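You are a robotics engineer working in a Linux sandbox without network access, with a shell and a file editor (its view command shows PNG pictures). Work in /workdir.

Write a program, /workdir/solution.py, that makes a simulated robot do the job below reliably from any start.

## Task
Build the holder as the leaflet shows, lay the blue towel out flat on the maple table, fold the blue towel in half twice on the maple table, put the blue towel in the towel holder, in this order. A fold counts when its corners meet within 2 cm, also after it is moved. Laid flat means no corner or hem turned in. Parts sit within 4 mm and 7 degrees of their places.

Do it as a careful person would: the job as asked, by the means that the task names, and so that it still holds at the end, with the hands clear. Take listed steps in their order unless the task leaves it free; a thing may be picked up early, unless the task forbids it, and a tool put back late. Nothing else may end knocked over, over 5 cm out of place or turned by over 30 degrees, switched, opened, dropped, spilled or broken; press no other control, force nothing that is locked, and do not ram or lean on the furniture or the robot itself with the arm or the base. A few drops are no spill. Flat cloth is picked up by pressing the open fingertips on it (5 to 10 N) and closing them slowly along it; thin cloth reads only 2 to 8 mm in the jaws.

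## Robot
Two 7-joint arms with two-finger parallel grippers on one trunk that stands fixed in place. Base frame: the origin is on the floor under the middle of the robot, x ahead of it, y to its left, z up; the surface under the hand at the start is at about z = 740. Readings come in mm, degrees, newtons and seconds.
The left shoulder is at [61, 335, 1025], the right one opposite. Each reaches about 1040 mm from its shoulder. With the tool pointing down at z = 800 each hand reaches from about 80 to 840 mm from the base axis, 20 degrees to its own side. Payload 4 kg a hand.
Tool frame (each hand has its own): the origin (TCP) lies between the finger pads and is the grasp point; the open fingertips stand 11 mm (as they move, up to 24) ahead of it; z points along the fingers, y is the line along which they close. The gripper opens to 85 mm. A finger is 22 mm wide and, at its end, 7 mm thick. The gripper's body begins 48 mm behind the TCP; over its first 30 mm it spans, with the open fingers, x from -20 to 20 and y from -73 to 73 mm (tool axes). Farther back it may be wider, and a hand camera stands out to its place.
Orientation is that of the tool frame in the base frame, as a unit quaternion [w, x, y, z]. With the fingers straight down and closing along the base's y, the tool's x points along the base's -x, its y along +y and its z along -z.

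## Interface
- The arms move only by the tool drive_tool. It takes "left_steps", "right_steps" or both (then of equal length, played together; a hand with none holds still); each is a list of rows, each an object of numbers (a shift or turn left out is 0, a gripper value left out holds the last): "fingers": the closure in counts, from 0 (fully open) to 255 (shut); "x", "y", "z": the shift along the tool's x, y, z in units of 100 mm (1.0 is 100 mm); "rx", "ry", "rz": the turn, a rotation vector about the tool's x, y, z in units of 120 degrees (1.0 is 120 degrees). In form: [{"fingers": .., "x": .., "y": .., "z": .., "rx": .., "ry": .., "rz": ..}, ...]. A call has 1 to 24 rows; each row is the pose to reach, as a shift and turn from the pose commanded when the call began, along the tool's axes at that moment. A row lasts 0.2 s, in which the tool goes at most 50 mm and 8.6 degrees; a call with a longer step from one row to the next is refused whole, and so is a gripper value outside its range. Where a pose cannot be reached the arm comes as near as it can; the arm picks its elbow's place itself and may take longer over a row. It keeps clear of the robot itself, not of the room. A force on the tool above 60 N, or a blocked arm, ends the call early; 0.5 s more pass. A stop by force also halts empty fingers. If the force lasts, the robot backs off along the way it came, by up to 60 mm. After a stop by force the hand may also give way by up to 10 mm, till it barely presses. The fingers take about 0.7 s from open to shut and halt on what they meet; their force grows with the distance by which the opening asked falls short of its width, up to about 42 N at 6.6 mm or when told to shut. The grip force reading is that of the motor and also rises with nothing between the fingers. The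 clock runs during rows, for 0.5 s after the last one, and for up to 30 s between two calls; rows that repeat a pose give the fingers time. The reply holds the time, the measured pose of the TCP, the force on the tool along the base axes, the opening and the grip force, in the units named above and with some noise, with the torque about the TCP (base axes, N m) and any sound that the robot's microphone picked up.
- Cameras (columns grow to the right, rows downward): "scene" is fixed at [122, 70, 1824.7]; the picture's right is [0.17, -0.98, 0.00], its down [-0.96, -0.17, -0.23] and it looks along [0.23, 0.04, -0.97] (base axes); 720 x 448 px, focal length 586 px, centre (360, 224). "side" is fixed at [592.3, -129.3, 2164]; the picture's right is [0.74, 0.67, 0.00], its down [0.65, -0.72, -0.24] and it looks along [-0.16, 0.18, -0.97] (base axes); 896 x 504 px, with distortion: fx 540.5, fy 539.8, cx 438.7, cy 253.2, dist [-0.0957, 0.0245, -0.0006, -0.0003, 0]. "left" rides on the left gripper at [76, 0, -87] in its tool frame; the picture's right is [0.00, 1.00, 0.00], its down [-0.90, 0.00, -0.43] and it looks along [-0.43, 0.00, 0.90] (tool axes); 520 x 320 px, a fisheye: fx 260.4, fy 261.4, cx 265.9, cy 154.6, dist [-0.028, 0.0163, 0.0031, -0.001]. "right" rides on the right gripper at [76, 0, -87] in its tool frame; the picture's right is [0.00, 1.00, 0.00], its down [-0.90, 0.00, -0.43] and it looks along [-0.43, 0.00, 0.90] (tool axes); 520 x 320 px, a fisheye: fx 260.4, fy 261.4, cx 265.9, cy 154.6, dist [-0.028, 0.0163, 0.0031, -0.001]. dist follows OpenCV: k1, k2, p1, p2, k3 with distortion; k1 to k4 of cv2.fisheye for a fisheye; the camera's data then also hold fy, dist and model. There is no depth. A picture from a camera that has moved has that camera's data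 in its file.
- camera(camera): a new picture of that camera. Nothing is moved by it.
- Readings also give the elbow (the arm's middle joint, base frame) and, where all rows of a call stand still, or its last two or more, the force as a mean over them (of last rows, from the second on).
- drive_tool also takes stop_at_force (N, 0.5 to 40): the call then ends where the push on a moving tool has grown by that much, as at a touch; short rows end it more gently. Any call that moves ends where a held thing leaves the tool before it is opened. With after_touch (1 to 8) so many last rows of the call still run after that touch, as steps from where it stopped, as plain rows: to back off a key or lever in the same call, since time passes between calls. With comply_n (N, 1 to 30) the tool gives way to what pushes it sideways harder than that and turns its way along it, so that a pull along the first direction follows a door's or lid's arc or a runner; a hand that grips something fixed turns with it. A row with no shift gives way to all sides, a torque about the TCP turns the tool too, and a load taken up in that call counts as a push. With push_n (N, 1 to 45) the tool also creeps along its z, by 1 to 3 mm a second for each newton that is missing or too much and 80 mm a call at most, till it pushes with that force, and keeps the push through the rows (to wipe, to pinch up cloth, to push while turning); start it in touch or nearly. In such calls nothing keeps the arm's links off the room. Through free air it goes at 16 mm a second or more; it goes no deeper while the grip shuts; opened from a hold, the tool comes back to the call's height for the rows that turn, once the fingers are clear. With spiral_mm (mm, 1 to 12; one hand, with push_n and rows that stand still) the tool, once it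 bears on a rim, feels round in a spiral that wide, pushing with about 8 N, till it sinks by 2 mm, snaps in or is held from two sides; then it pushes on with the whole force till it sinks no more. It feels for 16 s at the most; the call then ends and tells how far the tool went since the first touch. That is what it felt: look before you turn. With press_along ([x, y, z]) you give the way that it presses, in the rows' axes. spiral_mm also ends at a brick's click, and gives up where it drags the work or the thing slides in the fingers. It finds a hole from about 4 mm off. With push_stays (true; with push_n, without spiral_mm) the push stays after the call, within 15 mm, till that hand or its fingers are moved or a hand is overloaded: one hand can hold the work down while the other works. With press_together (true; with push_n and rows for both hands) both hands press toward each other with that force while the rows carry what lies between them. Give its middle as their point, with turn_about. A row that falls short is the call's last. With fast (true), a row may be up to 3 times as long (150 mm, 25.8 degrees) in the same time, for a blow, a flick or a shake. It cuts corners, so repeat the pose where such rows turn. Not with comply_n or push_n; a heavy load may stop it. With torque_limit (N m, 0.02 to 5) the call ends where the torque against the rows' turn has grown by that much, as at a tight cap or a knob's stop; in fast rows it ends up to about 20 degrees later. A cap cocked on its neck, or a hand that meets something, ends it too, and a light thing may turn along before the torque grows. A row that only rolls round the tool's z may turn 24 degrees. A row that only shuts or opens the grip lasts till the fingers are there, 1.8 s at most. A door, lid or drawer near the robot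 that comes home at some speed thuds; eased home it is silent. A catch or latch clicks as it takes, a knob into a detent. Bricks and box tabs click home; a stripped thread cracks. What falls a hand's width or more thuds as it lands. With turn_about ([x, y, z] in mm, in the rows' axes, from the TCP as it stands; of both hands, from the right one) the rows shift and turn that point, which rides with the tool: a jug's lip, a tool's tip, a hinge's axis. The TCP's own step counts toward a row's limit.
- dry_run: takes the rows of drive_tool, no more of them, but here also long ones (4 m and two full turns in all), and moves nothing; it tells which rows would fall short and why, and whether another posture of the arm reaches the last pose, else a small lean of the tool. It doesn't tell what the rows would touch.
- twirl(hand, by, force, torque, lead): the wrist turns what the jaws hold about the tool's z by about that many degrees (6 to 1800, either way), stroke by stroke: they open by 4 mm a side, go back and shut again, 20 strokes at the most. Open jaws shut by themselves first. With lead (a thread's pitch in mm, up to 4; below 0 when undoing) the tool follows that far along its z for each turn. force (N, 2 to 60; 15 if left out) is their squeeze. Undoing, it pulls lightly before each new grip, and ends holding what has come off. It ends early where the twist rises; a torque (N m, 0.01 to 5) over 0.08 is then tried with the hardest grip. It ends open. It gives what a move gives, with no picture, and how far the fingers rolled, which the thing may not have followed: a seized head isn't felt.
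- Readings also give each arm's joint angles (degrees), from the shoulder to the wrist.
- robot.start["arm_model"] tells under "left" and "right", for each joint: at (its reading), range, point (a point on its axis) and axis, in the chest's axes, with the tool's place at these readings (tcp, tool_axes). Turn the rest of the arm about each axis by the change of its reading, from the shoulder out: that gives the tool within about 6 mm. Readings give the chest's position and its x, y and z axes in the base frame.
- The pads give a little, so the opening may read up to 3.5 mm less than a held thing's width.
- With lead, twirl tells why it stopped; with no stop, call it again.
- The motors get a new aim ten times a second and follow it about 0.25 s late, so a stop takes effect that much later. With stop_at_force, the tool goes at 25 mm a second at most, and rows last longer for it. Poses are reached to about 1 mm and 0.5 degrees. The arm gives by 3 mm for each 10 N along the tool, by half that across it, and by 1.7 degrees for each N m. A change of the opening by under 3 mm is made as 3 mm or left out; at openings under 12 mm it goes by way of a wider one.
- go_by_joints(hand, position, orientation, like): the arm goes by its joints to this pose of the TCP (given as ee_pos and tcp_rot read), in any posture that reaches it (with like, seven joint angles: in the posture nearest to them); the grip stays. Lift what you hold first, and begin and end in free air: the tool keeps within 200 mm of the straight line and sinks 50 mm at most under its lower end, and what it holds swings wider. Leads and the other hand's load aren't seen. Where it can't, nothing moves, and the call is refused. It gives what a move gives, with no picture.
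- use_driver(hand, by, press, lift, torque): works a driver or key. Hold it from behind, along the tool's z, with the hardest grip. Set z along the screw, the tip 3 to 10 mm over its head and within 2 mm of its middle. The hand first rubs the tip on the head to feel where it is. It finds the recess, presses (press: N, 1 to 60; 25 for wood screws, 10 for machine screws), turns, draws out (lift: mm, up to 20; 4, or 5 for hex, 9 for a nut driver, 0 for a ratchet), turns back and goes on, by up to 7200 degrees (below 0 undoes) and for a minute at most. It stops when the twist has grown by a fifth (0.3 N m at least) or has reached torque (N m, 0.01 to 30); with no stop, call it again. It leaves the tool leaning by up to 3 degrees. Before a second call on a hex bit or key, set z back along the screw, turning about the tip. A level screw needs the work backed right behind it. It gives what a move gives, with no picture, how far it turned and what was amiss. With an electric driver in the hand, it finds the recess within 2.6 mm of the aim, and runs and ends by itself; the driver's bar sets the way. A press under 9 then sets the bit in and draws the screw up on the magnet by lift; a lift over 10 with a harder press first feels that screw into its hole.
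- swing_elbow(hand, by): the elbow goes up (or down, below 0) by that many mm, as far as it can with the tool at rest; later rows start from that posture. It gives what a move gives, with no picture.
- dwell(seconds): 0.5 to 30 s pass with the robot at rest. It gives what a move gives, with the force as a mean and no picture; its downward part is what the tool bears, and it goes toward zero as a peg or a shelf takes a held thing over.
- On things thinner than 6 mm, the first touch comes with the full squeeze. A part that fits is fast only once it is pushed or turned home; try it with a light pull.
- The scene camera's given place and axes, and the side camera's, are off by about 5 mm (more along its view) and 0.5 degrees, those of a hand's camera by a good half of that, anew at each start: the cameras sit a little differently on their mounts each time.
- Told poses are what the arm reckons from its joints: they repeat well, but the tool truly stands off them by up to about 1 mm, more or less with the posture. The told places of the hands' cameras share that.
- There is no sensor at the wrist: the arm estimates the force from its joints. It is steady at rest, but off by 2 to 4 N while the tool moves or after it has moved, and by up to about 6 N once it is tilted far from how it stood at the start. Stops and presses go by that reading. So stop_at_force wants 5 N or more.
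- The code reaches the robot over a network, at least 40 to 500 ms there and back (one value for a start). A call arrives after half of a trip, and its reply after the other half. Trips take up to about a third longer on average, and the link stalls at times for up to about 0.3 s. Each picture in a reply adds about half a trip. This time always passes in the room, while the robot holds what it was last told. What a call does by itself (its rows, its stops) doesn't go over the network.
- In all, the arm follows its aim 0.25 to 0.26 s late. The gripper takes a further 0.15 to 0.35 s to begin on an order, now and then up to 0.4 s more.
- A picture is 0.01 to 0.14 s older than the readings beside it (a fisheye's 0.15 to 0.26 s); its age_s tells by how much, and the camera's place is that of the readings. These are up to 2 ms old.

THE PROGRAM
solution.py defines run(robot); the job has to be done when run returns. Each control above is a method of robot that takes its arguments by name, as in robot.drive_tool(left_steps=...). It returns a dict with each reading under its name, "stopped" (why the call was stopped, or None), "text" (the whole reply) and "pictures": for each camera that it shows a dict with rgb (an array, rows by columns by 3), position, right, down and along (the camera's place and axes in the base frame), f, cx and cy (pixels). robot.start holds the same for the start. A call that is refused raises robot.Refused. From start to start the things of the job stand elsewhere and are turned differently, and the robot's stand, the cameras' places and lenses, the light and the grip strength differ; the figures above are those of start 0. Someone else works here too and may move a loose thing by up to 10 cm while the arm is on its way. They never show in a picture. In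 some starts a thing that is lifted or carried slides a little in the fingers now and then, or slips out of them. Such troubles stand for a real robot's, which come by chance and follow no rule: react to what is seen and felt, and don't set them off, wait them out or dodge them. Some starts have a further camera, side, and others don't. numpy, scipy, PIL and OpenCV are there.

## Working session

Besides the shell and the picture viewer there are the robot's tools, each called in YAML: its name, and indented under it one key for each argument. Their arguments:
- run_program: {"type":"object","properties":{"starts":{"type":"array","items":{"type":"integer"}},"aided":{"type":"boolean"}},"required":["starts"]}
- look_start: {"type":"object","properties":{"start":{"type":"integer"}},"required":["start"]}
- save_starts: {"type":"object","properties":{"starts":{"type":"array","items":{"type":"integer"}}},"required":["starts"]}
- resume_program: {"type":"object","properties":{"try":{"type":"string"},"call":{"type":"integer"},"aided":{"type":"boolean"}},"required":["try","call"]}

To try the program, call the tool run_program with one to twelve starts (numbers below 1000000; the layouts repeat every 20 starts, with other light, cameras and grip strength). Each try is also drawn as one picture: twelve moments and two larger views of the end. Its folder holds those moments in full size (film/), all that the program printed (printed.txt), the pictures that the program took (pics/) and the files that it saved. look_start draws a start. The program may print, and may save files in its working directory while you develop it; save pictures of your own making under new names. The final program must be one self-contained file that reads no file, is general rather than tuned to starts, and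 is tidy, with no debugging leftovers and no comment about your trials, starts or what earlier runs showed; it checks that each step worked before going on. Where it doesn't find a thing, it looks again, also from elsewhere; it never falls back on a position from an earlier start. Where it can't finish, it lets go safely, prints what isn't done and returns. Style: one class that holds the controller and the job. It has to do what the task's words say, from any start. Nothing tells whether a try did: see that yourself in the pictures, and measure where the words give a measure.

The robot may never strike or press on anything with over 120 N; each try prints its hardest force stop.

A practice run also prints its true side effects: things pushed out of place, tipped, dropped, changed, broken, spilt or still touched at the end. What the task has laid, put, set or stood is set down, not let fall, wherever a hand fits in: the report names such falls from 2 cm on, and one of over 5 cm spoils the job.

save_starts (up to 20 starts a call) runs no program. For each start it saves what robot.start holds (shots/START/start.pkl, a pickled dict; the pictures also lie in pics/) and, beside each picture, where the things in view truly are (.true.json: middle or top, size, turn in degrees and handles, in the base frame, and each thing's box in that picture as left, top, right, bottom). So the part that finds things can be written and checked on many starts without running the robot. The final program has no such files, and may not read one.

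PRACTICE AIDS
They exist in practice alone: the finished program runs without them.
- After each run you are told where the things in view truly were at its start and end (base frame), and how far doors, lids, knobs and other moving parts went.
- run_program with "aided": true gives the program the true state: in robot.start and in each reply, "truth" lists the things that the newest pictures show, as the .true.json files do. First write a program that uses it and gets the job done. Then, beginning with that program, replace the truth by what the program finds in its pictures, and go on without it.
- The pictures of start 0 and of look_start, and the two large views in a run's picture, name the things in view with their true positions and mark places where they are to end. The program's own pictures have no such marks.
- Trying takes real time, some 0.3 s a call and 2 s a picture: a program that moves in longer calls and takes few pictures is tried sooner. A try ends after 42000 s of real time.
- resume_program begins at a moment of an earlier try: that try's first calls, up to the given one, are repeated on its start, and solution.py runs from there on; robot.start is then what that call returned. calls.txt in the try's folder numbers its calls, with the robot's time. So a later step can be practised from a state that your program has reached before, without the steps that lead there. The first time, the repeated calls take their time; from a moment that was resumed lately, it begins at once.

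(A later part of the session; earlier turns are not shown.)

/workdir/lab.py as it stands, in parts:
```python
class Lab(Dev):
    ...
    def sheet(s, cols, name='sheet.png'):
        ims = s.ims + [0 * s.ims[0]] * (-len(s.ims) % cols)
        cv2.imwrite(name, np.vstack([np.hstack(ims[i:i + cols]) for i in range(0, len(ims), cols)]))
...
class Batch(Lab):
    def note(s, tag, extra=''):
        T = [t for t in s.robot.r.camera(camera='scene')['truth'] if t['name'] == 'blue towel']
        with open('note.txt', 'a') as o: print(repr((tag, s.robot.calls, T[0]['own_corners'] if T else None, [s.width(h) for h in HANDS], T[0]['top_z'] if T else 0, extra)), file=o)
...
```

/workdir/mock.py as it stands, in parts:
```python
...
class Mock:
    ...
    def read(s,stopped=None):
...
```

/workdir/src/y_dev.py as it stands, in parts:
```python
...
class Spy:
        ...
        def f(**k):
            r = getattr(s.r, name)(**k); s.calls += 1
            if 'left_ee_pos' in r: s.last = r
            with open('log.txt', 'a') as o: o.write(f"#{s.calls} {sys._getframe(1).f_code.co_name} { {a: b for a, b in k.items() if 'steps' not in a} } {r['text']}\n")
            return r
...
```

run_program:
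  starts: [260,261,262,263,264,265,266,267,268,269,270,271]
  aided: true

```text
start 260: the program crashed; ended at 428 s after 232 calls; force stops 0; side effects: none; picture: runs/077_start260/film.png
truly, at the start (base frame, mm): towel holder middle [388.0, -211.0, 749.0], turned -78.0 degrees; side slat middle [363.0, 501.0, 782.0], turned -94.0 degrees; side slat middle [360.0, 461.0, 782.0], turned -94.0 degrees; cross slat middle [357.0, 422.0, 786.0], turned -94.0 degrees; blue towel middle [382.0, 136.0, 761.0], its own corners [[458.0, 46.0, 741.0], [402.0, 133.0, 741.0], [352.0, 297.0, 741.0], [470.0, 141.0, 741.0]], 27% lying open; maple table top [585.0, 120.0, 740.0], turned -90.0 degrees; towel holder top [370.0, -214.0, 759.0], turned -78.0 degrees; slat board middle [360.0, 461.0, 754.0], turned -94.0 degrees; towel holder leaflet middle [696.0, 138.0, 873.0], turned -88.0 degrees; filter base middle [875.0, 563.0, 772.0], turned -88.0 degrees
truly, at the end (base frame, mm): towel holder middle [388.0, -211.0, 749.0], turned -78.0 degrees; side slat middle [363.0, 501.0, 782.0], turned -94.0 degrees; side slat middle [360.0, 461.0, 782.0], turned -94.0 degrees; cross slat middle [357.0, 422.0, 786.0], turned -94.0 degrees; blue towel middle [418.0, 119.0, 744.0], its own corners [[487.0, 209.0, 744.0], [483.0, 203.0, 742.0], [474.0, 217.0, 741.0], [467.0, 221.0, 742.0]], 27% lying open; maple table top [585.0, 120.0, 740.0], turned -90.0 degrees; towel holder top [370.0, -214.0, 759.0], turned -78.0 degrees; towel holder leaflet middle [696.0, 138.0, 873.0], turned -88.0 degrees; slat board middle [360.0, 461.0, 754.0], turned -94.0 degrees
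Traceback (most recent call last):
  File "solution.py", line 1592, in run
    if k == 0: raise SystemError
               ^^^^^^^^^^^^^^^^^
SystemError

start 261: the program ran to its end; ended at 377 s after 230 calls; force stops 0; side effects: none; picture: runs/077_start261/film.png
truly, at the start (base frame, mm): towel holder middle [401.0, -213.0, 749.0], turned -107.0 degrees; side slat middle [402.0, 501.0, 782.0], turned -97.0 degrees; side slat middle [397.0, 461.0, 782.0], turned -97.0 degrees; cross slat middle [392.0, 422.0, 786.0], turned -97.0 degrees; blue towel middle [382.0, 136.0, 761.0], its own corners [[458.0, 46.0, 741.0], [402.0, 133.0, 741.0], [352.0, 297.0, 741.0], [470.0, 141.0, 741.0]], 27% lying open; maple table top [585.0, 120.0, 740.0], turned -90.0 degrees; towel holder top [384.0, -208.0, 759.0], turned -107.0 degrees; slat board middle [397.0, 461.0, 754.0], turned -97.0 degrees; towel holder leaflet middle [716.0, 138.0, 873.0], turned -93.0 degrees
truly, at the end (base frame, mm): towel holder middle [401.0, -213.0, 749.0], turned -107.0 degrees; side slat middle [402.0, 501.0, 782.0], turned -97.0 degrees; side slat middle [397.0, 461.0, 782.0], turned -97.0 degrees; cross slat middle [392.0, 422.0, 786.0], turned -97.0 degrees; blue towel middle [420.0, 85.0, 751.0], its own corners [[485.0, 120.0, 751.0], [480.0, 115.0, 741.0], [456.0, 200.0, 741.0], [469.0, 204.0, 755.0]], 29% lying open; maple table top [585.0, 120.0, 740.0], turned -90.0 degrees; towel holder top [384.0, -208.0, 759.0], turned -107.0 degrees; slat board middle [397.0, 461.0, 754.0], turned -97.0 degrees; towel holder leaflet middle [716.0, 138.0, 873.0], turned -93.0 degrees

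start 262: the program ran to its end; ended at 332 s after 153 calls; force stops 0; side effects: none; picture: runs/077_start262/film.png
truly, at the start (base frame, mm): towel holder middle [371.0, -204.0, 749.0], turned -99.0 degrees; side slat middle [383.0, 508.0, 782.0], turned -76.0 degrees; side slat middle [392.0, 469.0, 782.0], turned -76.0 degrees; cross slat middle [402.0, 430.0, 786.0], turned -76.0 degrees; blue towel middle [382.0, 136.0, 761.0], its own corners [[458.0, 46.0, 741.0], [402.0, 133.0, 741.0], [352.0, 297.0, 741.0], [470.0, 141.0, 741.0]], 27% lying open; maple table top [585.0, 120.0, 740.0], turned -90.0 degrees; towel holder top [353.0, -201.0, 759.0], turned -99.0 degrees; slat board middle [392.0, 469.0, 754.0], turned -76.0 degrees; towel holder leaflet middle [717.0, 127.0, 873.0], turned -93.0 degrees
truly, at the end (base frame, mm): towel holder middle [371.0, -204.0, 749.0], turned -99.0 degrees; side slat middle [383.0, 508.0, 782.0], turned -76.0 degrees; side slat middle [392.0, 469.0, 782.0], turned -76.0 degrees; cross slat middle [402.0, 430.0, 786.0], turned -76.0 degrees; blue towel middle [394.0, 153.0, 741.0], its own corners [[529.0, -49.0, 741.0], [264.0, -27.0, 751.0], [266.0, 353.0, 747.0], [535.0, 343.0, 741.0]], 99% lying open; maple table top [585.0, 120.0, 740.0], turned -90.0 degrees; towel holder top [353.0, -201.0, 759.0], turned -99.0 degrees; slat board middle [392.0, 469.0, 754.0], turned -76.0 degrees; towel holder leaflet middle [717.0, 127.0, 873.0], turned -93.0 degrees; faucet base middle [905.0, 120.0, 798.0], turned -90.0 degrees; filter base middle [894.0, 546.0, 772.0], turned -94.0 degrees
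FAILED RuntimeError('not flat')

start 263: the program ran to its end; ended at 376 s after 169 calls; force stops 0; side effects: none; picture: runs/077_start263/film.png
truly, at the start (base frame, mm): towel holder middle [382.0, -221.0, 749.0], turned -105.0 degrees; side slat middle [395.0, 502.0, 782.0], turned -90.0 degrees; side slat middle [395.0, 462.0, 782.0], turned -90.0 degrees; cross slat middle [396.0, 422.0, 786.0], turned -90.0 degrees; blue towel middle [382.0, 136.0, 761.0], its own corners [[458.0, 46.0, 741.0], [402.0, 133.0, 741.0], [352.0, 297.0, 741.0], [470.0, 141.0, 741.0]], 27% lying open; maple table top [585.0, 120.0, 740.0], turned -90.0 degrees; towel holder top [364.0, -216.0, 759.0], turned -105.0 degrees; slat board middle [395.0, 462.0, 754.0], turned -90.0 degrees; towel holder leaflet middle [701.0, 96.0, 873.0], turned -98.0 degrees
truly, at the end (base frame, mm): towel holder middle [382.0, -221.0, 749.0], turned -105.0 degrees; side slat middle [395.0, 502.0, 782.0], turned -90.0 degrees; side slat middle [395.0, 462.0, 782.0], turned -90.0 degrees; cross slat middle [396.0, 422.0, 786.0], turned -90.0 degrees; blue towel middle [434.0, 74.0, 748.0], its own corners [[562.0, 28.0, 741.0], [427.0, 84.0, 741.0], [477.0, 196.0, 741.0], [486.0, 195.0, 742.0]], 33% lying open; maple table top [585.0, 120.0, 740.0], turned -90.0 degrees; towel holder top [364.0, -216.0, 759.0], turned -105.0 degrees; towel holder leaflet middle [701.0, 96.0, 873.0], turned -98.0 degrees; slat board middle [395.0, 462.0, 754.0], turned -90.0 degrees
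BAD [2.4, 5.6]

start 264: the program ran to its end; ended at 404 s after 228 calls; force stops 0; side effects: none; picture: runs/077_start264/film.png
truly, at the start (base frame, mm): towel holder middle [399.0, -226.0, 749.0], turned -64.0 degrees; side slat middle [366.0, 507.0, 782.0], turned -88.0 degrees; side slat middle [367.0, 467.0, 782.0], turned -88.0 degrees; cross slat middle [369.0, 427.0, 786.0], turned -88.0 degrees; blue towel middle [382.0, 136.0, 761.0], its own corners [[458.0, 46.0, 741.0], [402.0, 133.0, 741.0], [352.0, 297.0, 741.0], [470.0, 141.0, 741.0]], 27% lying open; maple table top [585.0, 120.0, 740.0], turned -90.0 degrees; towel holder top [383.0, -234.0, 759.0], turned -64.0 degrees; towel holder leaflet middle [693.0, 120.0, 873.0], turned -90.0 degrees; slat board middle [367.0, 467.0, 754.0], turned -88.0 degrees
truly, at the end (base frame, mm): towel holder middle [399.0, -226.0, 749.0], turned -64.0 degrees; side slat middle [366.0, 507.0, 782.0], turned -88.0 degrees; side slat middle [367.0, 467.0, 782.0], turned -88.0 degrees; cross slat middle [369.0, 427.0, 786.0], turned -88.0 degrees; blue towel middle [421.0, 115.0, 744.0], its own corners [[495.0, 203.0, 744.0], [492.0, 200.0, 743.0], [495.0, 200.0, 741.0], [465.0, 223.0, 741.0]], 27% lying open; maple table top [585.0, 120.0, 740.0], turned -90.0 degrees; towel holder top [383.0, -234.0, 759.0], turned -64.0 degrees; towel holder leaflet middle [693.0, 120.0, 873.0], turned -90.0 degrees; slat board middle [367.0, 467.0, 754.0], turned -88.0 degrees

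start 265: the program ran to its end; ended at 408 s after 228 calls; force stops 0; side effects: none; picture: runs/077_start265/film.png
truly, at the start (base frame, mm): towel holder middle [375.0, -223.0, 749.0], turned -77.0 degrees; side slat middle [370.0, 501.0, 782.0], turned -94.0 degrees; side slat middle [367.0, 461.0, 782.0], turned -94.0 degrees; cross slat middle [365.0, 421.0, 786.0], turned -94.0 degrees; blue towel middle [382.0, 136.0, 761.0], its own corners [[458.0, 46.0, 741.0], [402.0, 133.0, 741.0], [352.0, 297.0, 741.0], [470.0, 141.0, 741.0]], 27% lying open; maple table top [585.0, 120.0, 740.0], turned -90.0 degrees; towel holder top [358.0, -227.0, 759.0], turned -77.0 degrees; towel holder leaflet middle [703.0, 141.0, 873.0], turned -93.0 degrees; slat board middle [367.0, 461.0, 754.0], turned -94.0 degrees
truly, at the end (base frame, mm): towel holder middle [375.0, -223.0, 749.0], turned -77.0 degrees; side slat middle [370.0, 501.0, 782.0], turned -94.0 degrees; side slat middle [367.0, 461.0, 782.0], turned -94.0 degrees; cross slat middle [365.0, 421.0, 786.0], turned -94.0 degrees; blue towel middle [426.0, 81.0, 753.0], its own corners [[474.0, 82.0, 743.0], [432.0, 102.0, 741.0], [455.0, 182.0, 741.0], [474.0, 196.0, 745.0]], 26% lying open; maple table top [585.0, 120.0, 740.0], turned -90.0 degrees; towel holder top [358.0, -227.0, 759.0], turned -77.0 degrees; towel holder leaflet middle [703.0, 141.0, 873.0], turned -93.0 degrees; slat board middle [367.0, 461.0, 754.0], turned -94.0 degrees

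start 266: the program ran to its end; ended at 384 s after 231 calls; force stops 0; side effects: none; picture: runs/077_start266/film.png
truly, at the start (base frame, mm): towel holder middle [388.0, -199.0, 749.0], turned -70.0 degrees; side slat middle [391.0, 501.0, 782.0], turned -91.0 degrees; side slat middle [390.0, 461.0, 782.0], turned -91.0 degrees; cross slat middle [390.0, 421.0, 786.0], turned -91.0 degrees; blue towel middle [382.0, 136.0, 761.0], its own corners [[458.0, 46.0, 741.0], [402.0, 133.0, 741.0], [352.0, 297.0, 741.0], [470.0, 141.0, 741.0]], 27% lying open; maple table top [585.0, 120.0, 740.0], turned -90.0 degrees; towel holder top [371.0, -205.0, 759.0], turned -70.0 degrees; slat board middle [390.0, 461.0, 754.0], turned -91.0 degrees; towel holder leaflet middle [695.0, 98.0, 873.0], turned -93.0 degrees
truly, at the end (base frame, mm): towel holder middle [388.0, -199.0, 749.0], turned -70.0 degrees; side slat middle [391.0, 501.0, 782.0], turned -91.0 degrees; side slat middle [390.0, 461.0, 782.0], turned -91.0 degrees; cross slat middle [390.0, 421.0, 786.0], turned -91.0 degrees; blue towel middle [415.0, 131.0, 744.0], its own corners [[489.0, 218.0, 743.0], [484.0, 224.0, 742.0], [482.0, 230.0, 741.0], [462.0, 181.0, 746.0]], 26% lying open; maple table top [585.0, 120.0, 740.0], turned -90.0 degrees; towel holder top [371.0, -205.0, 759.0], turned -70.0 degrees; slat board middle [390.0, 461.0, 754.0], turned -91.0 degrees; towel holder leaflet middle [695.0, 98.0, 873.0], turned -93.0 degrees

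start 267: the program ran to its end; ended at 396 s after 203 calls; force stops 0; side effects: none; picture: runs/077_start267/film.png
truly, at the start (base frame, mm): towel holder middle [353.0, -201.0, 749.0], turned -89.0 degrees; side slat middle [380.0, 505.0, 782.0], turned -90.0 degrees; side slat middle [380.0, 465.0, 782.0], turned -90.0 degrees; cross slat middle [380.0, 425.0, 786.0], turned -90.0 degrees; blue towel middle [382.0, 136.0, 761.0], its own corners [[458.0, 46.0, 741.0], [402.0, 133.0, 741.0], [352.0, 297.0, 741.0], [470.0, 141.0, 741.0]], 27% lying open; maple table top [585.0, 120.0, 740.0], turned -90.0 degrees; towel holder top [335.0, -201.0, 759.0], turned -89.0 degrees; slat board middle [380.0, 465.0, 754.0], turned -90.0 degrees; towel holder leaflet middle [684.0, 145.0, 873.0], turned -81.0 degrees
truly, at the end (base frame, mm): towel holder middle [353.0, -201.0, 749.0], turned -89.0 degrees; side slat middle [380.0, 505.0, 782.0], turned -90.0 degrees; side slat middle [380.0, 465.0, 782.0], turned -90.0 degrees; cross slat middle [380.0, 425.0, 786.0], turned -90.0 degrees; blue towel middle [429.0, 69.0, 749.0], its own corners [[531.0, 21.0, 741.0], [499.0, 96.0, 741.0], [463.0, 194.0, 741.0], [473.0, 152.0, 741.0]], 29% lying open; maple table top [585.0, 120.0, 740.0], turned -90.0 degrees; towel holder top [335.0, -201.0, 759.0], turned -89.0 degrees; towel holder leaflet middle [684.0, 145.0, 873.0], turned -81.0 degrees; slat board middle [380.0, 465.0, 754.0], turned -90.0 degrees

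start 268: the program ran to its end; ended at 366 s after 231 calls; force stops 0; side effects: none; picture: runs/077_start268/film.png
truly, at the start (base frame, mm): towel holder middle [383.0, -256.0, 749.0], turned -101.0 degrees; side slat middle [380.0, 455.0, 782.0], turned -90.0 degrees; side slat middle [380.0, 415.0, 782.0], turned -90.0 degrees; cross slat middle [380.0, 375.0, 786.0], turned -90.0 degrees; blue towel middle [382.0, 86.0, 761.0], its own corners [[458.0, -4.0, 741.0], [402.0, 83.0, 741.0], [352.0, 247.0, 741.0], [470.0, 91.0, 741.0]], 27% lying open; maple table top [585.0, 70.0, 740.0], turned -90.0 degrees; towel holder top [366.0, -253.0, 759.0], turned -101.0 degrees; slat board middle [380.0, 415.0, 754.0], turned -90.0 degrees; towel holder leaflet middle [722.0, 41.0, 873.0], turned -93.0 degrees; filter base middle [866.0, 498.0, 772.0], turned -78.0 degrees
truly, at the end (base frame, mm): towel holder middle [383.0, -256.0, 749.0], turned -101.0 degrees; side slat middle [380.0, 455.0, 782.0], turned -90.0 degrees; side slat middle [380.0, 415.0, 782.0], turned -90.0 degrees; cross slat middle [380.0, 375.0, 786.0], turned -90.0 degrees; blue towel middle [420.0, 64.0, 744.0], its own corners [[487.0, 159.0, 743.0], [481.0, 156.0, 742.0], [476.0, 157.0, 741.0], [489.0, 157.0, 744.0]], 25% lying open; maple table top [585.0, 70.0, 740.0], turned -90.0 degrees; towel holder top [366.0, -253.0, 759.0], turned -101.0 degrees; slat board middle [380.0, 415.0, 754.0], turned -90.0 degrees; towel holder leaflet middle [722.0, 41.0, 873.0], turned -93.0 degrees

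start 269: the program ran to its end; ended at 392 s after 201 calls; force stops 0; side effects: none; picture: runs/077_start269/film.png
truly, at the start (base frame, mm): towel holder middle [400.0, -207.0, 749.0], turned -84.0 degrees; side slat middle [372.0, 500.0, 782.0], turned -91.0 degrees; side slat middle [371.0, 460.0, 782.0], turned -91.0 degrees; cross slat middle [370.0, 420.0, 786.0], turned -91.0 degrees; blue towel middle [382.0, 136.0, 761.0], its own corners [[458.0, 46.0, 741.0], [402.0, 133.0, 741.0], [352.0, 297.0, 741.0], [470.0, 141.0, 741.0]], 27% lying open; maple table top [585.0, 120.0, 740.0], turned -90.0 degrees; towel holder top [383.0, -209.0, 759.0], turned -84.0 degrees; slat board middle [371.0, 460.0, 754.0], turned -91.0 degrees; towel holder leaflet middle [711.0, 125.0, 873.0], turned -85.0 degrees
truly, at the end (base frame, mm): towel holder middle [400.0, -207.0, 749.0], turned -84.0 degrees; side slat middle [372.0, 500.0, 782.0], turned -91.0 degrees; side slat middle [371.0, 460.0, 782.0], turned -91.0 degrees; cross slat middle [370.0, 420.0, 786.0], turned -91.0 degrees; blue towel middle [431.0, 80.0, 752.0], its own corners [[516.0, 96.0, 759.0], [505.0, 95.0, 741.0], [480.0, 187.0, 741.0], [487.0, 186.0, 743.0]], 27% lying open; maple table top [585.0, 120.0, 740.0], turned -90.0 degrees; towel holder top [383.0, -209.0, 759.0], turned -84.0 degrees; towel holder leaflet middle [711.0, 125.0, 873.0], turned -85.0 degrees; slat board middle [371.0, 460.0, 754.0], turned -91.0 degrees

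start 270: the program ran to its end; ended at 337 s after 153 calls; force stops 0; side effects: none; picture: runs/077_start270/film.png
truly, at the start (base frame, mm): towel holder middle [401.0, -218.0, 749.0], turned -89.0 degrees; side slat middle [363.0, 509.0, 782.0], turned -81.0 degrees; side slat middle [369.0, 470.0, 782.0], turned -81.0 degrees; cross slat middle [375.0, 430.0, 786.0], turned -81.0 degrees; blue towel middle [382.0, 136.0, 761.0], its own corners [[458.0, 46.0, 741.0], [402.0, 133.0, 741.0], [352.0, 297.0, 741.0], [470.0, 141.0, 741.0]], 27% lying open; maple table top [585.0, 120.0, 740.0], turned -90.0 degrees; towel holder top [383.0, -219.0, 759.0], turned -89.0 degrees; slat board middle [369.0, 470.0, 754.0], turned -81.0 degrees; towel holder leaflet middle [690.0, 129.0, 873.0], turned -98.0 degrees
truly, at the end (base frame, mm): towel holder middle [401.0, -218.0, 749.0], turned -89.0 degrees; side slat middle [363.0, 509.0, 782.0], turned -81.0 degrees; side slat middle [369.0, 470.0, 782.0], turned -81.0 degrees; cross slat middle [375.0, 430.0, 786.0], turned -81.0 degrees; blue towel middle [396.0, 146.0, 741.0], its own corners [[531.0, -54.0, 741.0], [270.0, -38.0, 751.0], [265.0, 346.0, 741.0], [532.0, 339.0, 741.0]], 99% lying open; maple table top [585.0, 120.0, 740.0], turned -90.0 degrees; towel holder top [383.0, -219.0, 759.0], turned -89.0 degrees; slat board middle [369.0, 470.0, 754.0], turned -81.0 degrees; towel holder leaflet middle [690.0, 129.0, 873.0], turned -98.0 degrees; faucet base middle [905.0, 120.0, 798.0], turned -90.0 degrees
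FAILED RuntimeError('not flat')

start 271: the program ran to its end; ended at 328 s after 170 calls; force stops 0; side effects: none; picture: runs/077_start271/film.png
truly, at the start (base frame, mm): towel holder middle [361.0, -219.0, 749.0], turned -86.0 degrees; side slat middle [405.0, 509.0, 782.0], turned -90.0 degrees; side slat middle [405.0, 469.0, 782.0], turned -90.0 degrees; cross slat middle [405.0, 430.0, 786.0], turned -90.0 degrees; blue towel middle [382.0, 136.0, 761.0], its own corners [[458.0, 46.0, 741.0], [402.0, 133.0, 741.0], [352.0, 297.0, 741.0], [470.0, 141.0, 741.0]], 27% lying open; maple table top [585.0, 120.0, 740.0], turned -90.0 degrees; towel holder top [343.0, -220.0, 759.0], turned -86.0 degrees; slat board middle [405.0, 469.0, 754.0], turned -90.0 degrees; towel holder leaflet middle [697.0, 119.0, 873.0], turned -98.0 degrees
truly, at the end (base frame, mm): towel holder middle [361.0, -219.0, 749.0], turned -86.0 degrees; side slat middle [405.0, 509.0, 782.0], turned -90.0 degrees; side slat middle [405.0, 469.0, 782.0], turned -90.0 degrees; cross slat middle [405.0, 430.0, 786.0], turned -90.0 degrees; blue towel middle [410.0, 92.0, 750.0], its own corners [[426.0, 159.0, 741.0], [403.0, 106.0, 741.0], [291.0, 134.0, 741.0], [290.0, 141.0, 743.0]], 30% lying open; maple table top [585.0, 120.0, 740.0], turned -90.0 degrees; towel holder top [343.0, -220.0, 759.0], turned -86.0 degrees; towel holder leaflet middle [697.0, 119.0, 873.0], turned -98.0 degrees; slat board middle [405.0, 469.0, 754.0], turned -90.0 degrees
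BAD [2.8, 3.1]
```

```bash
cd /workdir; cat > nc.py <<'EOF'
import sys,glob,numpy as np
run=int(sys.argv[1]); tags=sys.argv[2:]
for d in sorted(glob.glob(f'runs/{run:03d}_start*')):
    try: N=[eval(l) for l in open(d+'/note.txt')]
    except FileNotFoundError: print(d[-3:],'no notes'); continue
    print(d[-3:],open(d+'/V.txt').read().replace("'",'').replace(' ',''))
    for tag,calls,c,w,top,ex in N:
        if c is None or (tags and tag not in tags): continue
        c=np.array(c); M=max(np.linalg.norm(a-b) for a in c for b in c); f=lambda v:','.join(str(int(round(x))) for x in v)
        ex='' if ex is True else ex if not isinstance(ex,tuple) else f'{ex[0]}|{f(ex[1])}'
        if tag=='flat': print(f' {tag} D{np.linalg.norm(c[0]-c[2])-np.linalg.norm(c[1]-c[3]):.0f}',ex)
        elif tag[0]=='1' or tag in('half','2tent','2closed'): print(f' {tag} 30:{f(c[3]-c[0])} 21:{f(c[2]-c[1])} w{w[0]}/{w[1]}',ex)
        else:
            d0=c-c[0]
            print(f' {tag} c0:{f(c[0]-[0,0,740])} c3:{f(d0[3])} c2:{f(d0[2])} c1:{f(d0[1])} M{M:.0f} w{w[0]:.0f}/{w[1]:.0f} t{top-740:.0f}',ex)
EOF
python nc.py 77 1hung half 2tent 2closed 2hung 2A0.45 2A0.25 2A0.12 2A0 2B0 2C0 2free packet
```

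```text
260 {twist:0,W:56,turned:0,D:104,roll1:0}
 1hung 30:-10,1,0 21:-6,6,1 w2.3/2.3 
 half 30:-8,5,0 21:-7,3,6 w85.3/85.3 7|273,196,286,197
 2tent 30:-7,2,1 21:-7,2,6 w11.9/10.4 
 2closed 30:-15,5,0 21:-4,3,5 w4.1/3.5 
 2hung c0:413,205,33 c3:4,9,22 c2:-28,-2,10 c1:-27,-9,4 M40 w4/4 t178 
 2C0 c0:292,176,3 c3:-12,-21,-2 c2:-1,-15,-2 c1:8,-5,-2 M26 w4/4 t28 
 2B0 c0:517,204,1 c3:-22,14,0 c2:-21,3,0 c1:-9,-6,0 M26 w4/4 t31 
 2A0.45 c0:529,204,1 c3:-21,15,0 c2:-29,5,0 c1:-12,-5,0 M29 w4/4 t79 
 2A0.25 c0:509,205,1 c3:-20,14,0 c2:-27,6,0 c1:-11,-5,0 M28 w4/4 t55 
 2A0.12 c0:499,204,1 c3:-20,14,0 c2:-26,6,0 c1:-11,-5,0 M27 w4/4 t40 
 2A0 c0:491,204,1 c3:-20,14,0 c2:-22,5,0 c1:-9,-6,0 M24 w4/4 t32 
 2free c0:497,200,1 c3:-19,14,0 c2:-22,6,0 c1:-8,-6,0 M24 w24/24 t28 
 packet c0:497,200,1 c3:-19,14,0 c2:-22,6,0 c1:-8,-6,0 M24 w85/85 t28 13|141,200,149,200
261 {twist:5,W:56,turned:0,D:112,roll1:0}
 1hung 30:-4,2,-1 21:-2,11,4 w2.4/2.4 
 half 30:-4,5,1 21:-2,4,10 w85.2/85.2 8|275,193,281,195
 2tent 30:-5,3,2 21:3,7,9 w11.6/12.8 
 2closed 30:-5,3,2 21:3,5,10 w4.4/4.4 
 2hung c0:412,209,32 c3:0,0,9 c2:-28,-1,10 c1:-19,-6,4 M30 w4/4 t175 
 2C0 c0:295,183,2 c3:-3,-8,4 c2:-5,-17,-1 c1:5,-6,-1 M18 w4/4 t32 
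 2B0 c0:518,206,5 c3:-4,2,0 c2:-19,5,-4 c1:-10,-4,-4 M20 w5/4 t26 
 2A0.45 c0:527,207,2 c3:1,4,1 c2:-25,6,-1 c1:-11,-2,-1 M26 w4/4 t78 
 2A0.25 c0:510,207,1 c3:1,3,2 c2:-23,7,0 c1:-11,-2,0 M24 w4/4 t54 
 2A0.12 c0:499,207,1 c3:2,2,2 c2:-21,6,0 c1:-11,-3,0 M23 w4/4 t39 
 2A0 c0:491,207,3 c3:-2,2,1 c2:-21,6,-2 c1:-11,-3,-2 M22 w5/5 t28 
 2free c0:494,205,4 c3:-3,3,1 c2:-20,6,-3 c1:-10,-3,-3 M21 w24/24 t22 
 packet c0:494,205,4 c3:-3,3,1 c2:-20,6,-3 c1:-10,-3,-3 M21 w85/85 t22 5|140,197,138,199
262 no notes
263 {twist:0,W:50,turned:0,D:112,roll1:30}
 1hung 30:-8,5,0 21:0,32,0 w2.9/2.4 
 half 30:-9,3,2 21:-8,3,9 w85.1/84.8 5|274,196,284,197
 2tent 30:-19,5,2 21:-5,2,9 w13.6/13.6 
 2closed 30:-20,6,2 21:0,3,10 w2.4/5.6 
 2hung c0:461,114,1 c3:-55,79,42 c2:-72,87,41 c1:-122,-10,0 M122 w2/6 t178 
 2C0 c0:474,235,4 c3:-182,-71,-1 c2:-184,-71,-3 c1:-75,-104,-3 M197 w2/5 t37 
 2B0 c0:587,50,1 c3:-74,144,1 c2:-81,148,0 c1:-132,25,0 M169 w2/4 t32 
 2A0.45 c0:600,56,1 c3:-71,144,0 c2:-90,144,0 c1:-139,29,0 M170 w2/3 t79 
 2A0.25 c0:587,42,1 c3:-77,156,2 c2:-88,155,0 c1:-139,43,0 M178 w2/3 t55 
 2A0.12 c0:574,35,1 c3:-79,163,2 c2:-89,163,0 c1:-138,50,0 M186 w2/3 t40 
 2A0 c0:560,27,1 c3:-74,168,1 c2:-83,170,0 c1:-133,57,0 M189 w2/4 t30 
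 2free c0:562,28,1 c3:-76,167,1 c2:-85,168,0 c1:-135,56,0 M188 w24/24 t28 
 packet c0:562,28,1 c3:-76,167,1 c2:-85,168,0 c1:-135,56,0 M188 w85/85 t28 49|202,223,176,207
264 {twist:5,W:50,turned:0,D:104,roll1:0}
 1hung 30:-5,2,-1 21:-7,1,1 w2.4/2.4 
 half 30:-4,5,0 21:-4,3,2 w85.2/85.2 16|268,199,293,197
 2tent 30:-4,3,0 21:-3,4,2 w13.2/13.2 
 2closed 30:-5,3,0 21:-3,3,2 w5.2/4.0 
 2hung c0:415,212,36 c3:1,-1,8 c2:-20,-1,6 c1:-19,-6,3 M21 w5/4 t178 
 2C0 c0:294,186,4 c3:-7,-9,0 c2:-2,-16,-3 c1:5,-6,-3 M16 w4/4 t30 
 2B0 c0:518,209,2 c3:-6,5,0 c2:-18,4,-1 c1:-9,-2,-1 M18 w5/4 t25 
 2A0.45 c0:532,210,2 c3:-4,6,0 c2:-27,5,-1 c1:-13,-2,-1 M27 w4/4 t79 
 2A0.25 c0:514,211,2 c3:-4,5,0 c2:-25,5,-1 c1:-13,-2,-1 M26 w4/4 t55 
 2A0.12 c0:503,209,2 c3:-4,6,0 c2:-24,6,-1 c1:-13,-1,-1 M25 w4/4 t39 
 2A0 c0:492,210,2 c3:-3,5,0 c2:-21,5,-1 c1:-10,-2,-1 M22 w5/4 t27 
 2free c0:495,205,2 c3:-3,5,0 c2:-19,7,-1 c1:-8,-1,-1 M20 w24/24 t18 
 packet c0:495,205,2 c3:-3,5,0 c2:-19,7,-1 c1:-8,-1,-1 M20 w85/85 t18 5|141,200,139,200
265 {twist:10,W:50,turned:0,D:112,roll1:0}
 1hung 30:-2,1,-1 21:-4,10,1 w2.9/2.9 
 half 30:-4,6,1 21:-3,3,7 w85.2/85.2 5|276,197,278,194
 2tent 30:-8,3,2 21:2,4,8 w13.9/14.4 
 2closed 30:-9,2,1 21:1,4,8 w5.5/4.0 
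 2hung c0:405,191,31 c3:6,5,14 c2:-22,1,15 c1:-13,-5,7 M28 w4/4 t180 
 2C0 c0:293,169,7 c3:-8,-17,1 c2:-3,-20,-6 c1:4,-7,-6 M21 w3/4 t29 
 2B0 c0:523,190,3 c3:-18,6,4 c2:-26,5,-2 c1:-5,-7,-2 M27 w4/4 t30 
 2A0.45 c0:536,190,2 c3:-13,8,2 c2:-36,6,-1 c1:-7,-6,-1 M37 w3/4 t81 
 2A0.25 c0:519,190,3 c3:-14,8,4 c2:-34,7,-2 c1:-7,-5,-2 M35 w3/4 t57 
 2A0.12 c0:506,190,4 c3:-15,8,3 c2:-31,7,-3 c1:-6,-5,-3 M32 w3/4 t41 
 2A0 c0:496,192,3 c3:-17,6,4 c2:-29,5,-2 c1:-4,-7,-2 M29 w3/4 t30 
 2free c0:509,184,3 c3:-16,8,4 c2:-28,7,-2 c1:-5,-6,-2 M29 w24/24 t30 
 packet c0:509,184,3 c3:-16,8,4 c2:-28,7,-2 c1:-5,-6,-2 M29 w85/85 t30 7|138,196,152,198
266 {twist:0,W:56,turned:1,D:104,roll1:30}
 1hung 30:-7,2,-2 21:-7,8,-2 w2.9/2.9 
 half 30:-6,2,1 21:-7,5,7 w85.2/85.2 4|274,196,281,198
 2tent 30:-5,2,1 21:-5,5,5 w13.9/13.7 
 2closed 30:-11,-1,2 21:-5,5,5 w8.4/3.6 
 2hung c0:413,231,34 c3:14,-7,18 c2:-30,-1,7 c1:-23,-6,3 M46 w8/4 t178 
 2A0.45 c0:525,234,1 c3:-10,2,3 c2:-21,-1,0 c1:-7,-8,0 M21 w8/4 t80 
 2A0.25 c0:508,235,1 c3:-9,1,4 c2:-19,-1,0 c1:-6,-8,0 M19 w8/4 t57 
 2A0.12 c0:496,234,1 c3:-10,-2,3 c2:-17,-1,0 c1:-4,-8,0 M17 w8/4 t41 
 2A0 c0:489,233,1 c3:-12,-11,6 c2:-16,-1,0 c1:-4,-9,0 M17 w9/4 t30 
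 2B0 c0:513,233,2 c3:-15,-20,15 c2:-14,0,-1 c1:-4,-7,-1 M29 w8/4 t40 
 2C0 c0:285,199,2 c3:16,-22,13 c2:0,-12,-1 c1:6,-5,-1 M30 w4/4 t37 
 2free c0:285,199,2 c3:10,-23,4 c2:0,-12,-1 c1:6,-4,-1 M25 w24/24 t26 
 packet c0:285,199,2 c3:10,-23,4 c2:0,-12,-1 c1:6,-4,-1 M25 w85/85 t26 9|192,137,195,151
267 {twist:5,W:56,turned:1,D:112,roll1:30}
 1hung 30:-4,1,3 21:-3,3,1 w2.8/2.3 
 half 30:-5,-1,3 21:-1,1,3 w84.9/84.9 5|278,196,277,197
 2tent 30:-5,-2,3 21:0,1,2 w14.0/14.5 
 2closed 30:-6,-2,3 21:0,1,2 w4.4/5.3 
 2hung c0:396,177,12 c3:14,-6,4 c2:-8,23,45 c1:-7,20,40 M55 w4/5 t171 
 2A0.45 c0:549,178,1 c3:-2,-4,2 c2:-61,23,0 c1:-42,16,0 M65 w4/5 t78 
 2A0.25 c0:532,181,1 c3:-1,-5,2 c2:-59,22,0 c1:-42,15,0 M64 w4/5 t55 
 2A0.12 c0:520,181,1 c3:-2,-5,2 c2:-60,23,0 c1:-43,15,0 M64 w4/5 t39 
 2A0 c0:507,180,1 c3:-1,-4,2 c2:-55,24,0 c1:-42,17,0 M61 w4/6 t25 
 2B0 c0:533,181,1 c3:-2,-4,2 c2:-49,21,0 c1:-42,17,0 M53 w4/5 t23 
 2C0 c0:300,180,1 c3:0,-5,2 c2:-22,-46,0 c1:-20,-40,0 M51 w3/5 t26 
 2free c0:301,181,1 c3:-1,-5,2 c2:-23,-46,0 c1:-21,-41,0 M51 w24/24 t18 
 packet c0:301,181,1 c3:-1,-5,2 c2:-23,-46,0 c1:-21,-41,0 M51 w85/85 t18 10|199,133,205,160
268 {twist:10,W:56,turned:1,D:104,roll1:0}
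 1hung 30:-1,2,-1 21:-2,6,1 w2.4/2.4 
 half 30:-1,6,1 21:0,4,6 w85.2/85.2 9|275,193,279,194
 2tent 30:0,2,2 21:4,5,6 w12.8/12.4 
 2closed 30:0,2,2 21:3,5,5 w4.4/5.2 
 2hung c0:413,155,30 c3:1,-1,5 c2:-23,-2,9 c1:-17,-6,5 M25 w4/5 t175 
 2A0.45 c0:528,162,1 c3:-2,0,2 c2:-24,-6,0 c1:-6,-10,0 M25 w4/5 t80 
 2A0.25 c0:513,159,1 c3:-2,0,2 c2:-24,-4,0 c1:-7,-9,0 M24 w4/5 t57 
 2A0.12 c0:500,160,1 c3:-1,0,2 c2:-23,-5,0 c1:-6,-10,0 M24 w4/5 t41 
 2A0 c0:491,158,1 c3:-2,0,2 c2:-22,-3,0 c1:-6,-8,0 M22 w4/6 t28 
 2B0 c0:518,156,1 c3:-3,0,4 c2:-19,0,0 c1:-6,-6,0 M19 w5/5 t26 
 2C0 c0:292,129,1 c3:-4,-6,4 c2:-3,-20,0 c1:4,-6,0 M20 w4/3 t29 
 2free c0:292,130,1 c3:-4,-7,4 c2:-3,-21,0 c1:4,-7,0 M21 w24/24 t26 
 packet c0:292,130,1 c3:-4,-7,4 c2:-3,-21,0 c1:4,-7,0 M21 w85/85 t26 9|198,138,199,148
269 {twist:0,W:50,turned:1,D:112,roll1:0}
 1hung 30:-2,2,-2 21:-6,7,0 w2.9/2.9 
 half 30:-2,7,1 21:-4,4,5 w85.3/85.3 6|279,199,280,196
 2tent 30:-3,5,1 21:-2,4,5 w13.5/13.5 
 2closed 30:-4,5,1 21:-1,4,5 w3.1/4.4 
 2hung c0:397,193,37 c3:13,3,8 c2:-26,5,19 c1:-22,-10,5 M41 w3/4 t182 
 2A0.45 c0:525,197,1 c3:-1,4,1 c2:-39,3,0 c1:-10,-10,0 M39 w3/4 t83 
 2A0.25 c0:508,198,1 c3:1,3,1 c2:-36,3,0 c1:-9,-10,0 M37 w3/4 t58 
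 2A0.12 c0:496,198,1 c3:0,2,2 c2:-35,4,0 c1:-9,-9,0 M35 w3/4 t42 
 2A0 c0:480,200,1 c3:2,2,3 c2:-31,4,0 c1:-7,-8,0 M33 w3/4 t30 
 2B0 c0:504,200,2 c3:1,2,1 c2:-27,3,-1 c1:-7,-3,-1 M28 w3/4 t29 
 2C0 c0:294,167,2 c3:-7,-7,2 c2:-4,-23,-1 c1:3,-5,-1 M23 w3/4 t31 
 2free c0:294,167,2 c3:-7,-8,2 c2:-4,-23,-1 c1:3,-5,-1 M23 w24/24 t30 
 packet c0:294,167,2 c3:-7,-8,2 c2:-4,-23,-1 c1:3,-5,-1 M23 w85/85 t30 8|145,198,138,197
270 no notes
271 {twist:10,W:50,turned:1,D:112,roll1:30}
 1hung 30:-2,2,-1 21:-3,4,1 w2.5/2.8 
 half 30:0,2,2 21:1,3,3 w85.1/85.1 5|279,195,274,196
 2tent 30:-11,2,1 21:11,8,2 w13.2/13.2 
 2closed 30:-12,3,1 21:12,8,3 w2.8/3.1 
 2hung c0:421,118,1 c3:-14,52,39 c2:-47,55,46 c1:-67,-6,5 M86 w3/3 t178 
 2A0.45 c0:512,110,1 c3:10,68,0 c2:-6,61,0 c1:-47,-6,0 M93 w3/3 t80 
 2A0.25 c0:507,107,1 c3:3,68,0 c2:-14,62,0 c1:-49,-3,0 M88 w3/3 t56 
 2A0.12 c0:508,105,1 c3:-10,67,1 c2:-27,65,0 c1:-56,-2,0 M83 w3/3 t47 
 2A0 c0:510,104,1 c3:-24,66,2 c2:-38,68,0 c1:-62,-2,0 M78 w4/4 t37 
 2B0 c0:535,92,1 c3:-25,83,3 c2:-33,80,0 c1:-74,-17,0 M111 w3/4 t44 
 2C0 c0:426,159,1 c3:-136,-18,2 c2:-135,-25,0 c1:-23,-53,0 M137 w3/3 t42 
 2free c0:426,159,1 c3:-136,-18,2 c2:-135,-25,0 c1:-23,-53,0 M137 w24/24 t41 
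 packet c0:426,159,1 c3:-136,-18,2 c2:-135,-25,0 c1:-23,-53,0 M137 w85/85 t41 49|198,182,219,135
```

```bash
cd /workdir; python nc.py 77 packet 3closed 3hung 3A0 again 4closed 4hung | awk '/^26[0145689]/{p=1} /^26[237]|^27/{p=0} p'; grep SEE runs/077_start262/say.txt runs/077_start270/say.txt -h | cut -c1-200
```

```text
260 {twist:0,W:56,turned:0,D:104,roll1:0}
 packet c0:497,200,1 c3:-19,14,0 c2:-22,6,0 c1:-8,-6,0 M24 w85/85 t28 13|141,200,149,200
 3closed c0:495,205,1 c3:-25,11,2 c2:-20,4,0 c1:-6,-7,0 M27 w5/4 t32 
 3hung c0:410,209,52 c3:-5,8,24 c2:-13,10,18 c1:-11,-3,1 M26 w5/4 t182 
 3A0 c0:473,205,2 c3:-25,13,2 c2:-21,10,-1 c1:-3,-4,-1 M28 w5/4 t35 
 again c0:471,209,2 c3:-17,9,1 c2:-21,10,-1 c1:-3,-4,-1 M23 w85/85 t31 11|196,140,195,151
 4closed c0:476,214,2 c3:-20,9,1 c2:-22,9,-1 c1:-4,-4,-1 M24 w4/4 t35 
 4hung c0:378,210,43 c3:-3,7,23 c2:-21,8,6 c1:-16,-4,1 M28 w4/4 t182 
 again c0:487,209,4 c3:-20,12,-2 c2:-13,8,-3 c1:-4,-6,-2 M24 w85/85 t27 12|198,141,201,145
261 {twist:5,W:56,turned:0,D:112,roll1:0}
 packet c0:494,205,4 c3:-3,3,1 c2:-20,6,-3 c1:-10,-3,-3 M21 w85/85 t22 5|140,197,138,199
 3closed c0:502,205,4 c3:-3,2,0 c2:-20,5,-3 c1:-9,-4,-3 M21 w6/5 t24 
 3hung c0:380,206,39 c3:1,0,7 c2:-26,-1,6 c1:-19,-3,4 M27 w6/5 t182 
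 3A0 c0:488,211,5 c3:0,1,1 c2:-10,-1,-4 c1:-5,-5,-3 M11 w6/5 t28 
 again c0:489,211,5 c3:-1,1,1 c2:-11,-1,-4 c1:-6,-5,-3 M12 w85/85 t18 3|140,194,138,198
 4closed c0:495,212,5 c3:-3,0,1 c2:-11,-1,-4 c1:-6,-5,-3 M12 w13/12 t22 
 4hung c0:440,115,5 c3:-52,96,47 c2:-80,96,32 c1:-8,1,-4 M129 w13/12 t174 
 again c0:485,120,11 c3:-16,84,4 c2:-29,80,-10 c1:-5,-5,-10 M91 w85/85 t41 22|158,223,128,203
264 {twist:5,W:50,turned:0,D:104,roll1:0}
 packet c0:495,205,2 c3:-3,5,0 c2:-19,7,-1 c1:-8,-1,-1 M20 w85/85 t18 5|141,200,139,200
 3closed c0:503,205,2 c3:-7,5,2 c2:-18,7,-1 c1:-8,-1,-1 M19 w9/7 t25 
 3hung c0:408,188,35 c3:-6,13,18 c2:-9,21,-1 c1:-7,16,0 M23 w4/4 t178 
 3A0 c0:482,191,6 c3:-12,18,-3 c2:-5,19,-5 c1:-1,11,-4 M22 w4/4 t32 
 again c0:483,192,6 c3:-12,19,-3 c2:-5,18,-5 c1:-1,10,-4 M23 w85/85 t20 8|140,197,144,192
 4closed c0:483,198,5 c3:-14,21,-3 c2:-5,17,-4 c1:-1,10,-3 M25 w3/4 t21 
 4hung c0:369,208,41 c3:14,15,31 c2:-13,-6,-15 c1:-11,-2,1 M57 w3/4 t179 
 again c0:495,203,4 c3:-30,20,-3 c2:0,-3,-3 c1:-3,-3,-1 M38 w85/85 t20 11|140,205,143,200
265 {twist:10,W:50,turned:0,D:112,roll1:0}
 packet c0:509,184,3 c3:-16,8,4 c2:-28,7,-2 c1:-5,-6,-2 M29 w85/85 t30 7|138,196,152,198
 3closed c0:510,191,2 c3:-20,6,5 c2:-28,5,-1 c1:-4,-7,-1 M28 w4/6 t30 
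 3hung c0:414,199,44 c3:5,-1,24 c2:-33,9,17 c1:-21,0,0 M40 w4/4 t184 
 3A0 c0:489,199,4 c3:-21,5,3 c2:-25,5,-3 c1:-4,-5,-3 M26 w4/4 t32 
 again c0:490,201,4 c3:-20,6,4 c2:-26,5,-3 c1:-5,-5,-3 M27 w85/85 t31 7|197,137,196,151
 4closed c0:494,208,3 c3:-20,4,5 c2:-26,4,-2 c1:-5,-4,-2 M26 w14/4 t31 
 4hung c0:430,107,3 c3:-42,99,52 c2:-64,89,33 c1:-10,2,-2 M119 w13/4 t174 
 again c0:474,82,3 c3:0,114,2 c2:-19,100,-2 c1:-42,20,-2 M114 w85/85 t37 14|139,212,130,193
266 {twist:0,W:56,turned:1,D:104,roll1:30}
 packet c0:285,199,2 c3:10,-23,4 c2:0,-12,-1 c1:6,-4,-1 M25 w85/85 t26 9|192,137,195,151
 3closed c0:285,206,2 c3:6,-56,6 c2:0,-12,-1 c1:6,-5,-1 M57 w5/8 t33 
 3hung c0:286,109,37 c3:44,4,42 c2:-6,-15,-3 c1:-4,-7,2 M70 w4/4 t175 
 3A0 c0:486,227,3 c3:-36,-41,2 c2:-6,9,-2 c1:-3,3,-1 M58 w4/4 t32 
 again c0:487,227,2 c3:-30,-44,3 c2:-6,9,-1 c1:-2,3,0 M58 w85/85 t29 8|137,198,142,190
 4closed c0:491,228,2 c3:-30,-45,3 c2:-7,8,-1 c1:-3,3,0 M58 w4/4 t32 
 4hung c0:386,230,43 c3:-7,-36,29 c2:-20,11,-3 c1:-10,6,1 M58 w4/4 t183 
 again c0:489,218,3 c3:-27,-37,3 c2:-7,12,-2 c1:-5,6,-1 M53 w85/85 t24 8|139,198,142,193
268 {twist:10,W:56,turned:1,D:104,roll1:0}
 packet c0:292,130,1 c3:-4,-7,4 c2:-3,-21,0 c1:4,-7,0 M21 w85/85 t26 9|198,138,199,148
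 3closed c0:286,136,1 c3:-1,-5,4 c2:-3,-21,0 c1:4,-6,0 M21 w6/4 t24 
 3hung c0:288,18,37 c3:-2,4,8 c2:8,-12,1 c1:5,-8,3 M20 w4/4 t175 
 3A0 c0:483,158,2 c3:-5,-2,3 c2:-12,0,-1 c1:-4,-4,-1 M12 w4/4 t27 
 again c0:488,155,2 c3:-1,-3,3 c2:-12,0,-1 c1:-4,-5,-1 M12 w85/85 t18 3|142,197,138,195
 4closed c0:491,157,2 c3:0,-1,2 c2:-13,1,-1 c1:-5,-3,-1 M13 w6/4 t22 
 4hung c0:386,154,41 c3:3,-2,4 c2:-19,-4,0 c1:-13,-1,4 M22 w5/4 t179 
 again c0:487,159,3 c3:2,-2,1 c2:-11,-2,-2 c1:-6,-3,-1 M13 w85/85 t18 3|140,195,138,198
269 {twist:0,W:50,turned:1,D:112,roll1:0}
 packet c0:294,167,2 c3:-7,-8,2 c2:-4,-23,-1 c1:3,-5,-1 M23 w85/85 t30 8|145,198,138,197
 3closed c0:300,180,2 c3:-8,-9,4 c2:-5,-20,-1 c1:4,-4,-1 M21 w3/5 t27 
 3hung c0:369,67,1 c3:-72,-3,41 c2:-72,-26,43 c1:7,-6,0 M92 w3/5 t180 
 3A0 c0:515,96,21 c3:-28,89,-19 c2:-35,91,-20 c1:-10,-1,-20 M100 w3/5 t50 
 again c0:516,96,19 c3:-29,90,-16 c2:-36,91,-18 c1:-11,-1,-18 M100 w85/85 t48 28|141,182,167,204
SEE p13 stray 40 sides [160. 217. 123. 236.] mid [386. 158.] | open 0.27 top 811 L 96 171 S 103 196 D 272 68 [[458,46,1],[402,133,1],[352,297,1],[470,141,1]] #28 t54(116) 
SEE p15 stray 11 sides [219. 389. 219. 378.] mid [405. 153.] | open 0.78 top 775 L 391 349 S 189 207 D 425 413 [[512,-41,1],[325,-17,1],[308,332,1],[514,350,1]] #59 t135(577) 
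SEE p17 stray 12 sides [270. 396. 276. 389.] mid [394. 157.] | open 0.98 top 752 L 393 376 S 264 266 D 477 457 [[530,-46,1],[267,-23,11],[269,353,11],[535,347,1]] #84 t187(843) 
SEE p19 stray 13 sides [269. 393. 277. 394.] mid [393. 159.] | open 0.99 top 751 L 389 381 S 263 268 D 477 458 [[530,-40,1],[268,-25,11],[265,356,8],[533,349,1]] #109 t235(1092) 
SEE p21 stray 12 sides [273. 395. 275. 394.] mid [392. 153.] | open 0.99 top 751 L 394 380 S 265 269 D 479 461 [[528,-48,1],[264,-29,11],[263,351,7],[532,346,1]] #134 t288(1307) 
SEE p13 stray 38 sides [160. 231. 114. 227.] mid [384. 160.] | open 0.27 top 811 L 96 171 S 103 196 D 272 68 [[458,46,1],[402,133,1],[352,297,1],[470,141,1]] #28 t54(115) 
SEE p15 stray 9 sides [209. 390. 280. 387.] mid [406. 150.] | open 0.88 top 766 L 392 362 S 189 274 D 471 405 [[522,-61,1],[337,-22,1],[262,332,9],[536,331,1]] #59 t138(572) 
SEE p17 stray 13 sides [272. 388. 278. 393.] mid [392. 148.] | open 1.0 top 751 L 392 382 S 263 273 D 481 460 [[529,-54,1],[267,-36,11],[262,346,7],[535,338,1]] #84 t192(838) 
SEE p19 stray 15 sides [271. 384. 277. 395.] mid [392. 151.] | open 1.0 top 751 L 390 384 S 259 270 D 477 461 [[529,-47,1],[270,-37,11],[261,347,1],[531,343,1]] #109 t242(1090) 
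SEE p21 stray 13 sides [272. 388. 278. 394.] mid [393. 150.] | open 1.0 top 751 L 392 383 S 260 273 D 478 462 [[528,-50,1],[269,-37,11],[260,346,2],[533,342,1]] #134 t294(1290) 
```

```bash
cd /workdir; python - <<'EOF'
import cv2,numpy as np
rows=[]
for s in (261,267,268,271,266):
    im=cv2.imread(f'runs/077_start{s}/sheet.png'); h=237
    rows.append(im[:h,:325*6])
cv2.imwrite('v/s77.png',np.vstack(rows))
EOF
grep -n "" runs/077_start267/say.txt | tail -32 | head -16 | cut -c1-220
```

```text
1:SEE p13 stray 41 sides [160. 242. 106. 227.] mid [384. 158.] | open 0.27 top 811 L 96 171 S 103 196 D 272 68 [[458,46,1],[402,133,1],[352,297,1],[470,141,1]] #28 t55(119) 
2:270.0 [364. 298.] 0.40 a-57 i-147 [466. 140.] 1.00 a114 i-156 #28 t55(120) 
3:closed #34 t80(248)  l: [340.6 559.2 960.1] F[0.8, -0.9, 0.1] w85.1 r: [442.7 165.5 741.7] F[0.9, 1.9, 6.8] w2.8
4:pinched #36 t82(270)  l: [340.7 559.2 960. ] F[0.7, -0.9, 0.2] w85.1 r: [441.7 165.7 778.2] F[0.4, 3.0, -0.5] w2.8
5:closed #41 t102(393)  l: [364.6 276.8 741.4] F[1.5, -2.8, 6.6] w2.8 r: [440.3 166.3 777.5] F[-1.2, 4.1, -0.9] w2.8
6:pinched #43 t104(408)  l: [362.7 278.6 778.1] F[0.5, -1.6, -0.5] w2.8 r: [441.7 165.4 778. ] F[-0.9, 1.9, 0.2] w2.8
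7:gap 137 #45 t110(440) stopped l: [ 328.7  159.  1146. ] F[1.6, -1.5, -1.5] w2.8 r: [ 469.3  159.8 1145.6] F[-1.0, 1.8, -1.7] w2.8
8:SEE p15 stray 15 sides [219. 388. 240. 381.] mid [397. 159.] | open 0.82 top 774 L 391 360 S 170 231 D 440 408 [[510,-39,1],[341,-17,1],[284,338,1],[515,352,1]] #59 t143(594) 
9:390.0 [512. 348.] 1.00 a-90 i180 [506. -38.] 1.00 a84 i174 #59 t143(594) 
10:closed #64 t156(649)  l: [501.6 291.  742.2] F[-0.9, 2.5, 7.9] w7.6 r: [500.3  19.  741.5] F[-0.1, -2.5, 8.2] w3.2
11:pinched #66 t160(676)  l: [502.2 291.3 779.7] F[0.2, -1.2, -2.4] w2.3 r: [499.2  18.9 779.1] F[0.7, 1.6, 0.1] w2.3
12:gap 283 #68 t165(711) stopped l: [ 400.2  302.1 1022.2] F[0.7, -4.5, -0.7] w2.3 r: [ 399.5   14.8 1023.8] F[1.4, 4.0, -0.3] w2.3
13:SEE p17 stray 6 sides [269. 392. 273. 392.] mid [398. 175.] | open 1.0 top 750 L 387 390 S 270 265 D 476 468 [[531,-25,1],[261,-14,1],[275,376,4],[540,362,2]] #84 t196(888) 
14:closed #89 t226(1012)  l: [521.2 170.6 741.4] F[0.6, 1.3, 6.1] w2.8 r: [274.5 182.5 741.4] F[0.0, 2.2, 7.1] w2.3
15:pinched #91 t230(1041)  l: [520.7 171.  778.8] F[-0.9, -0.4, -1.1] w2.8 r: [274.9 181.9 777.8] F[0.5, 1.8, -0.5] w2.3
16:SEE p19 stray 5 sides [278. 196. 277. 197.] mid [401.  92.] | open 0.5 top 750 L 6 3 S 276 272 D 277 271 [[543,188,1],[267,187,2],[266,188,5],[538,187,4]] #104 t258(1152) 
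```

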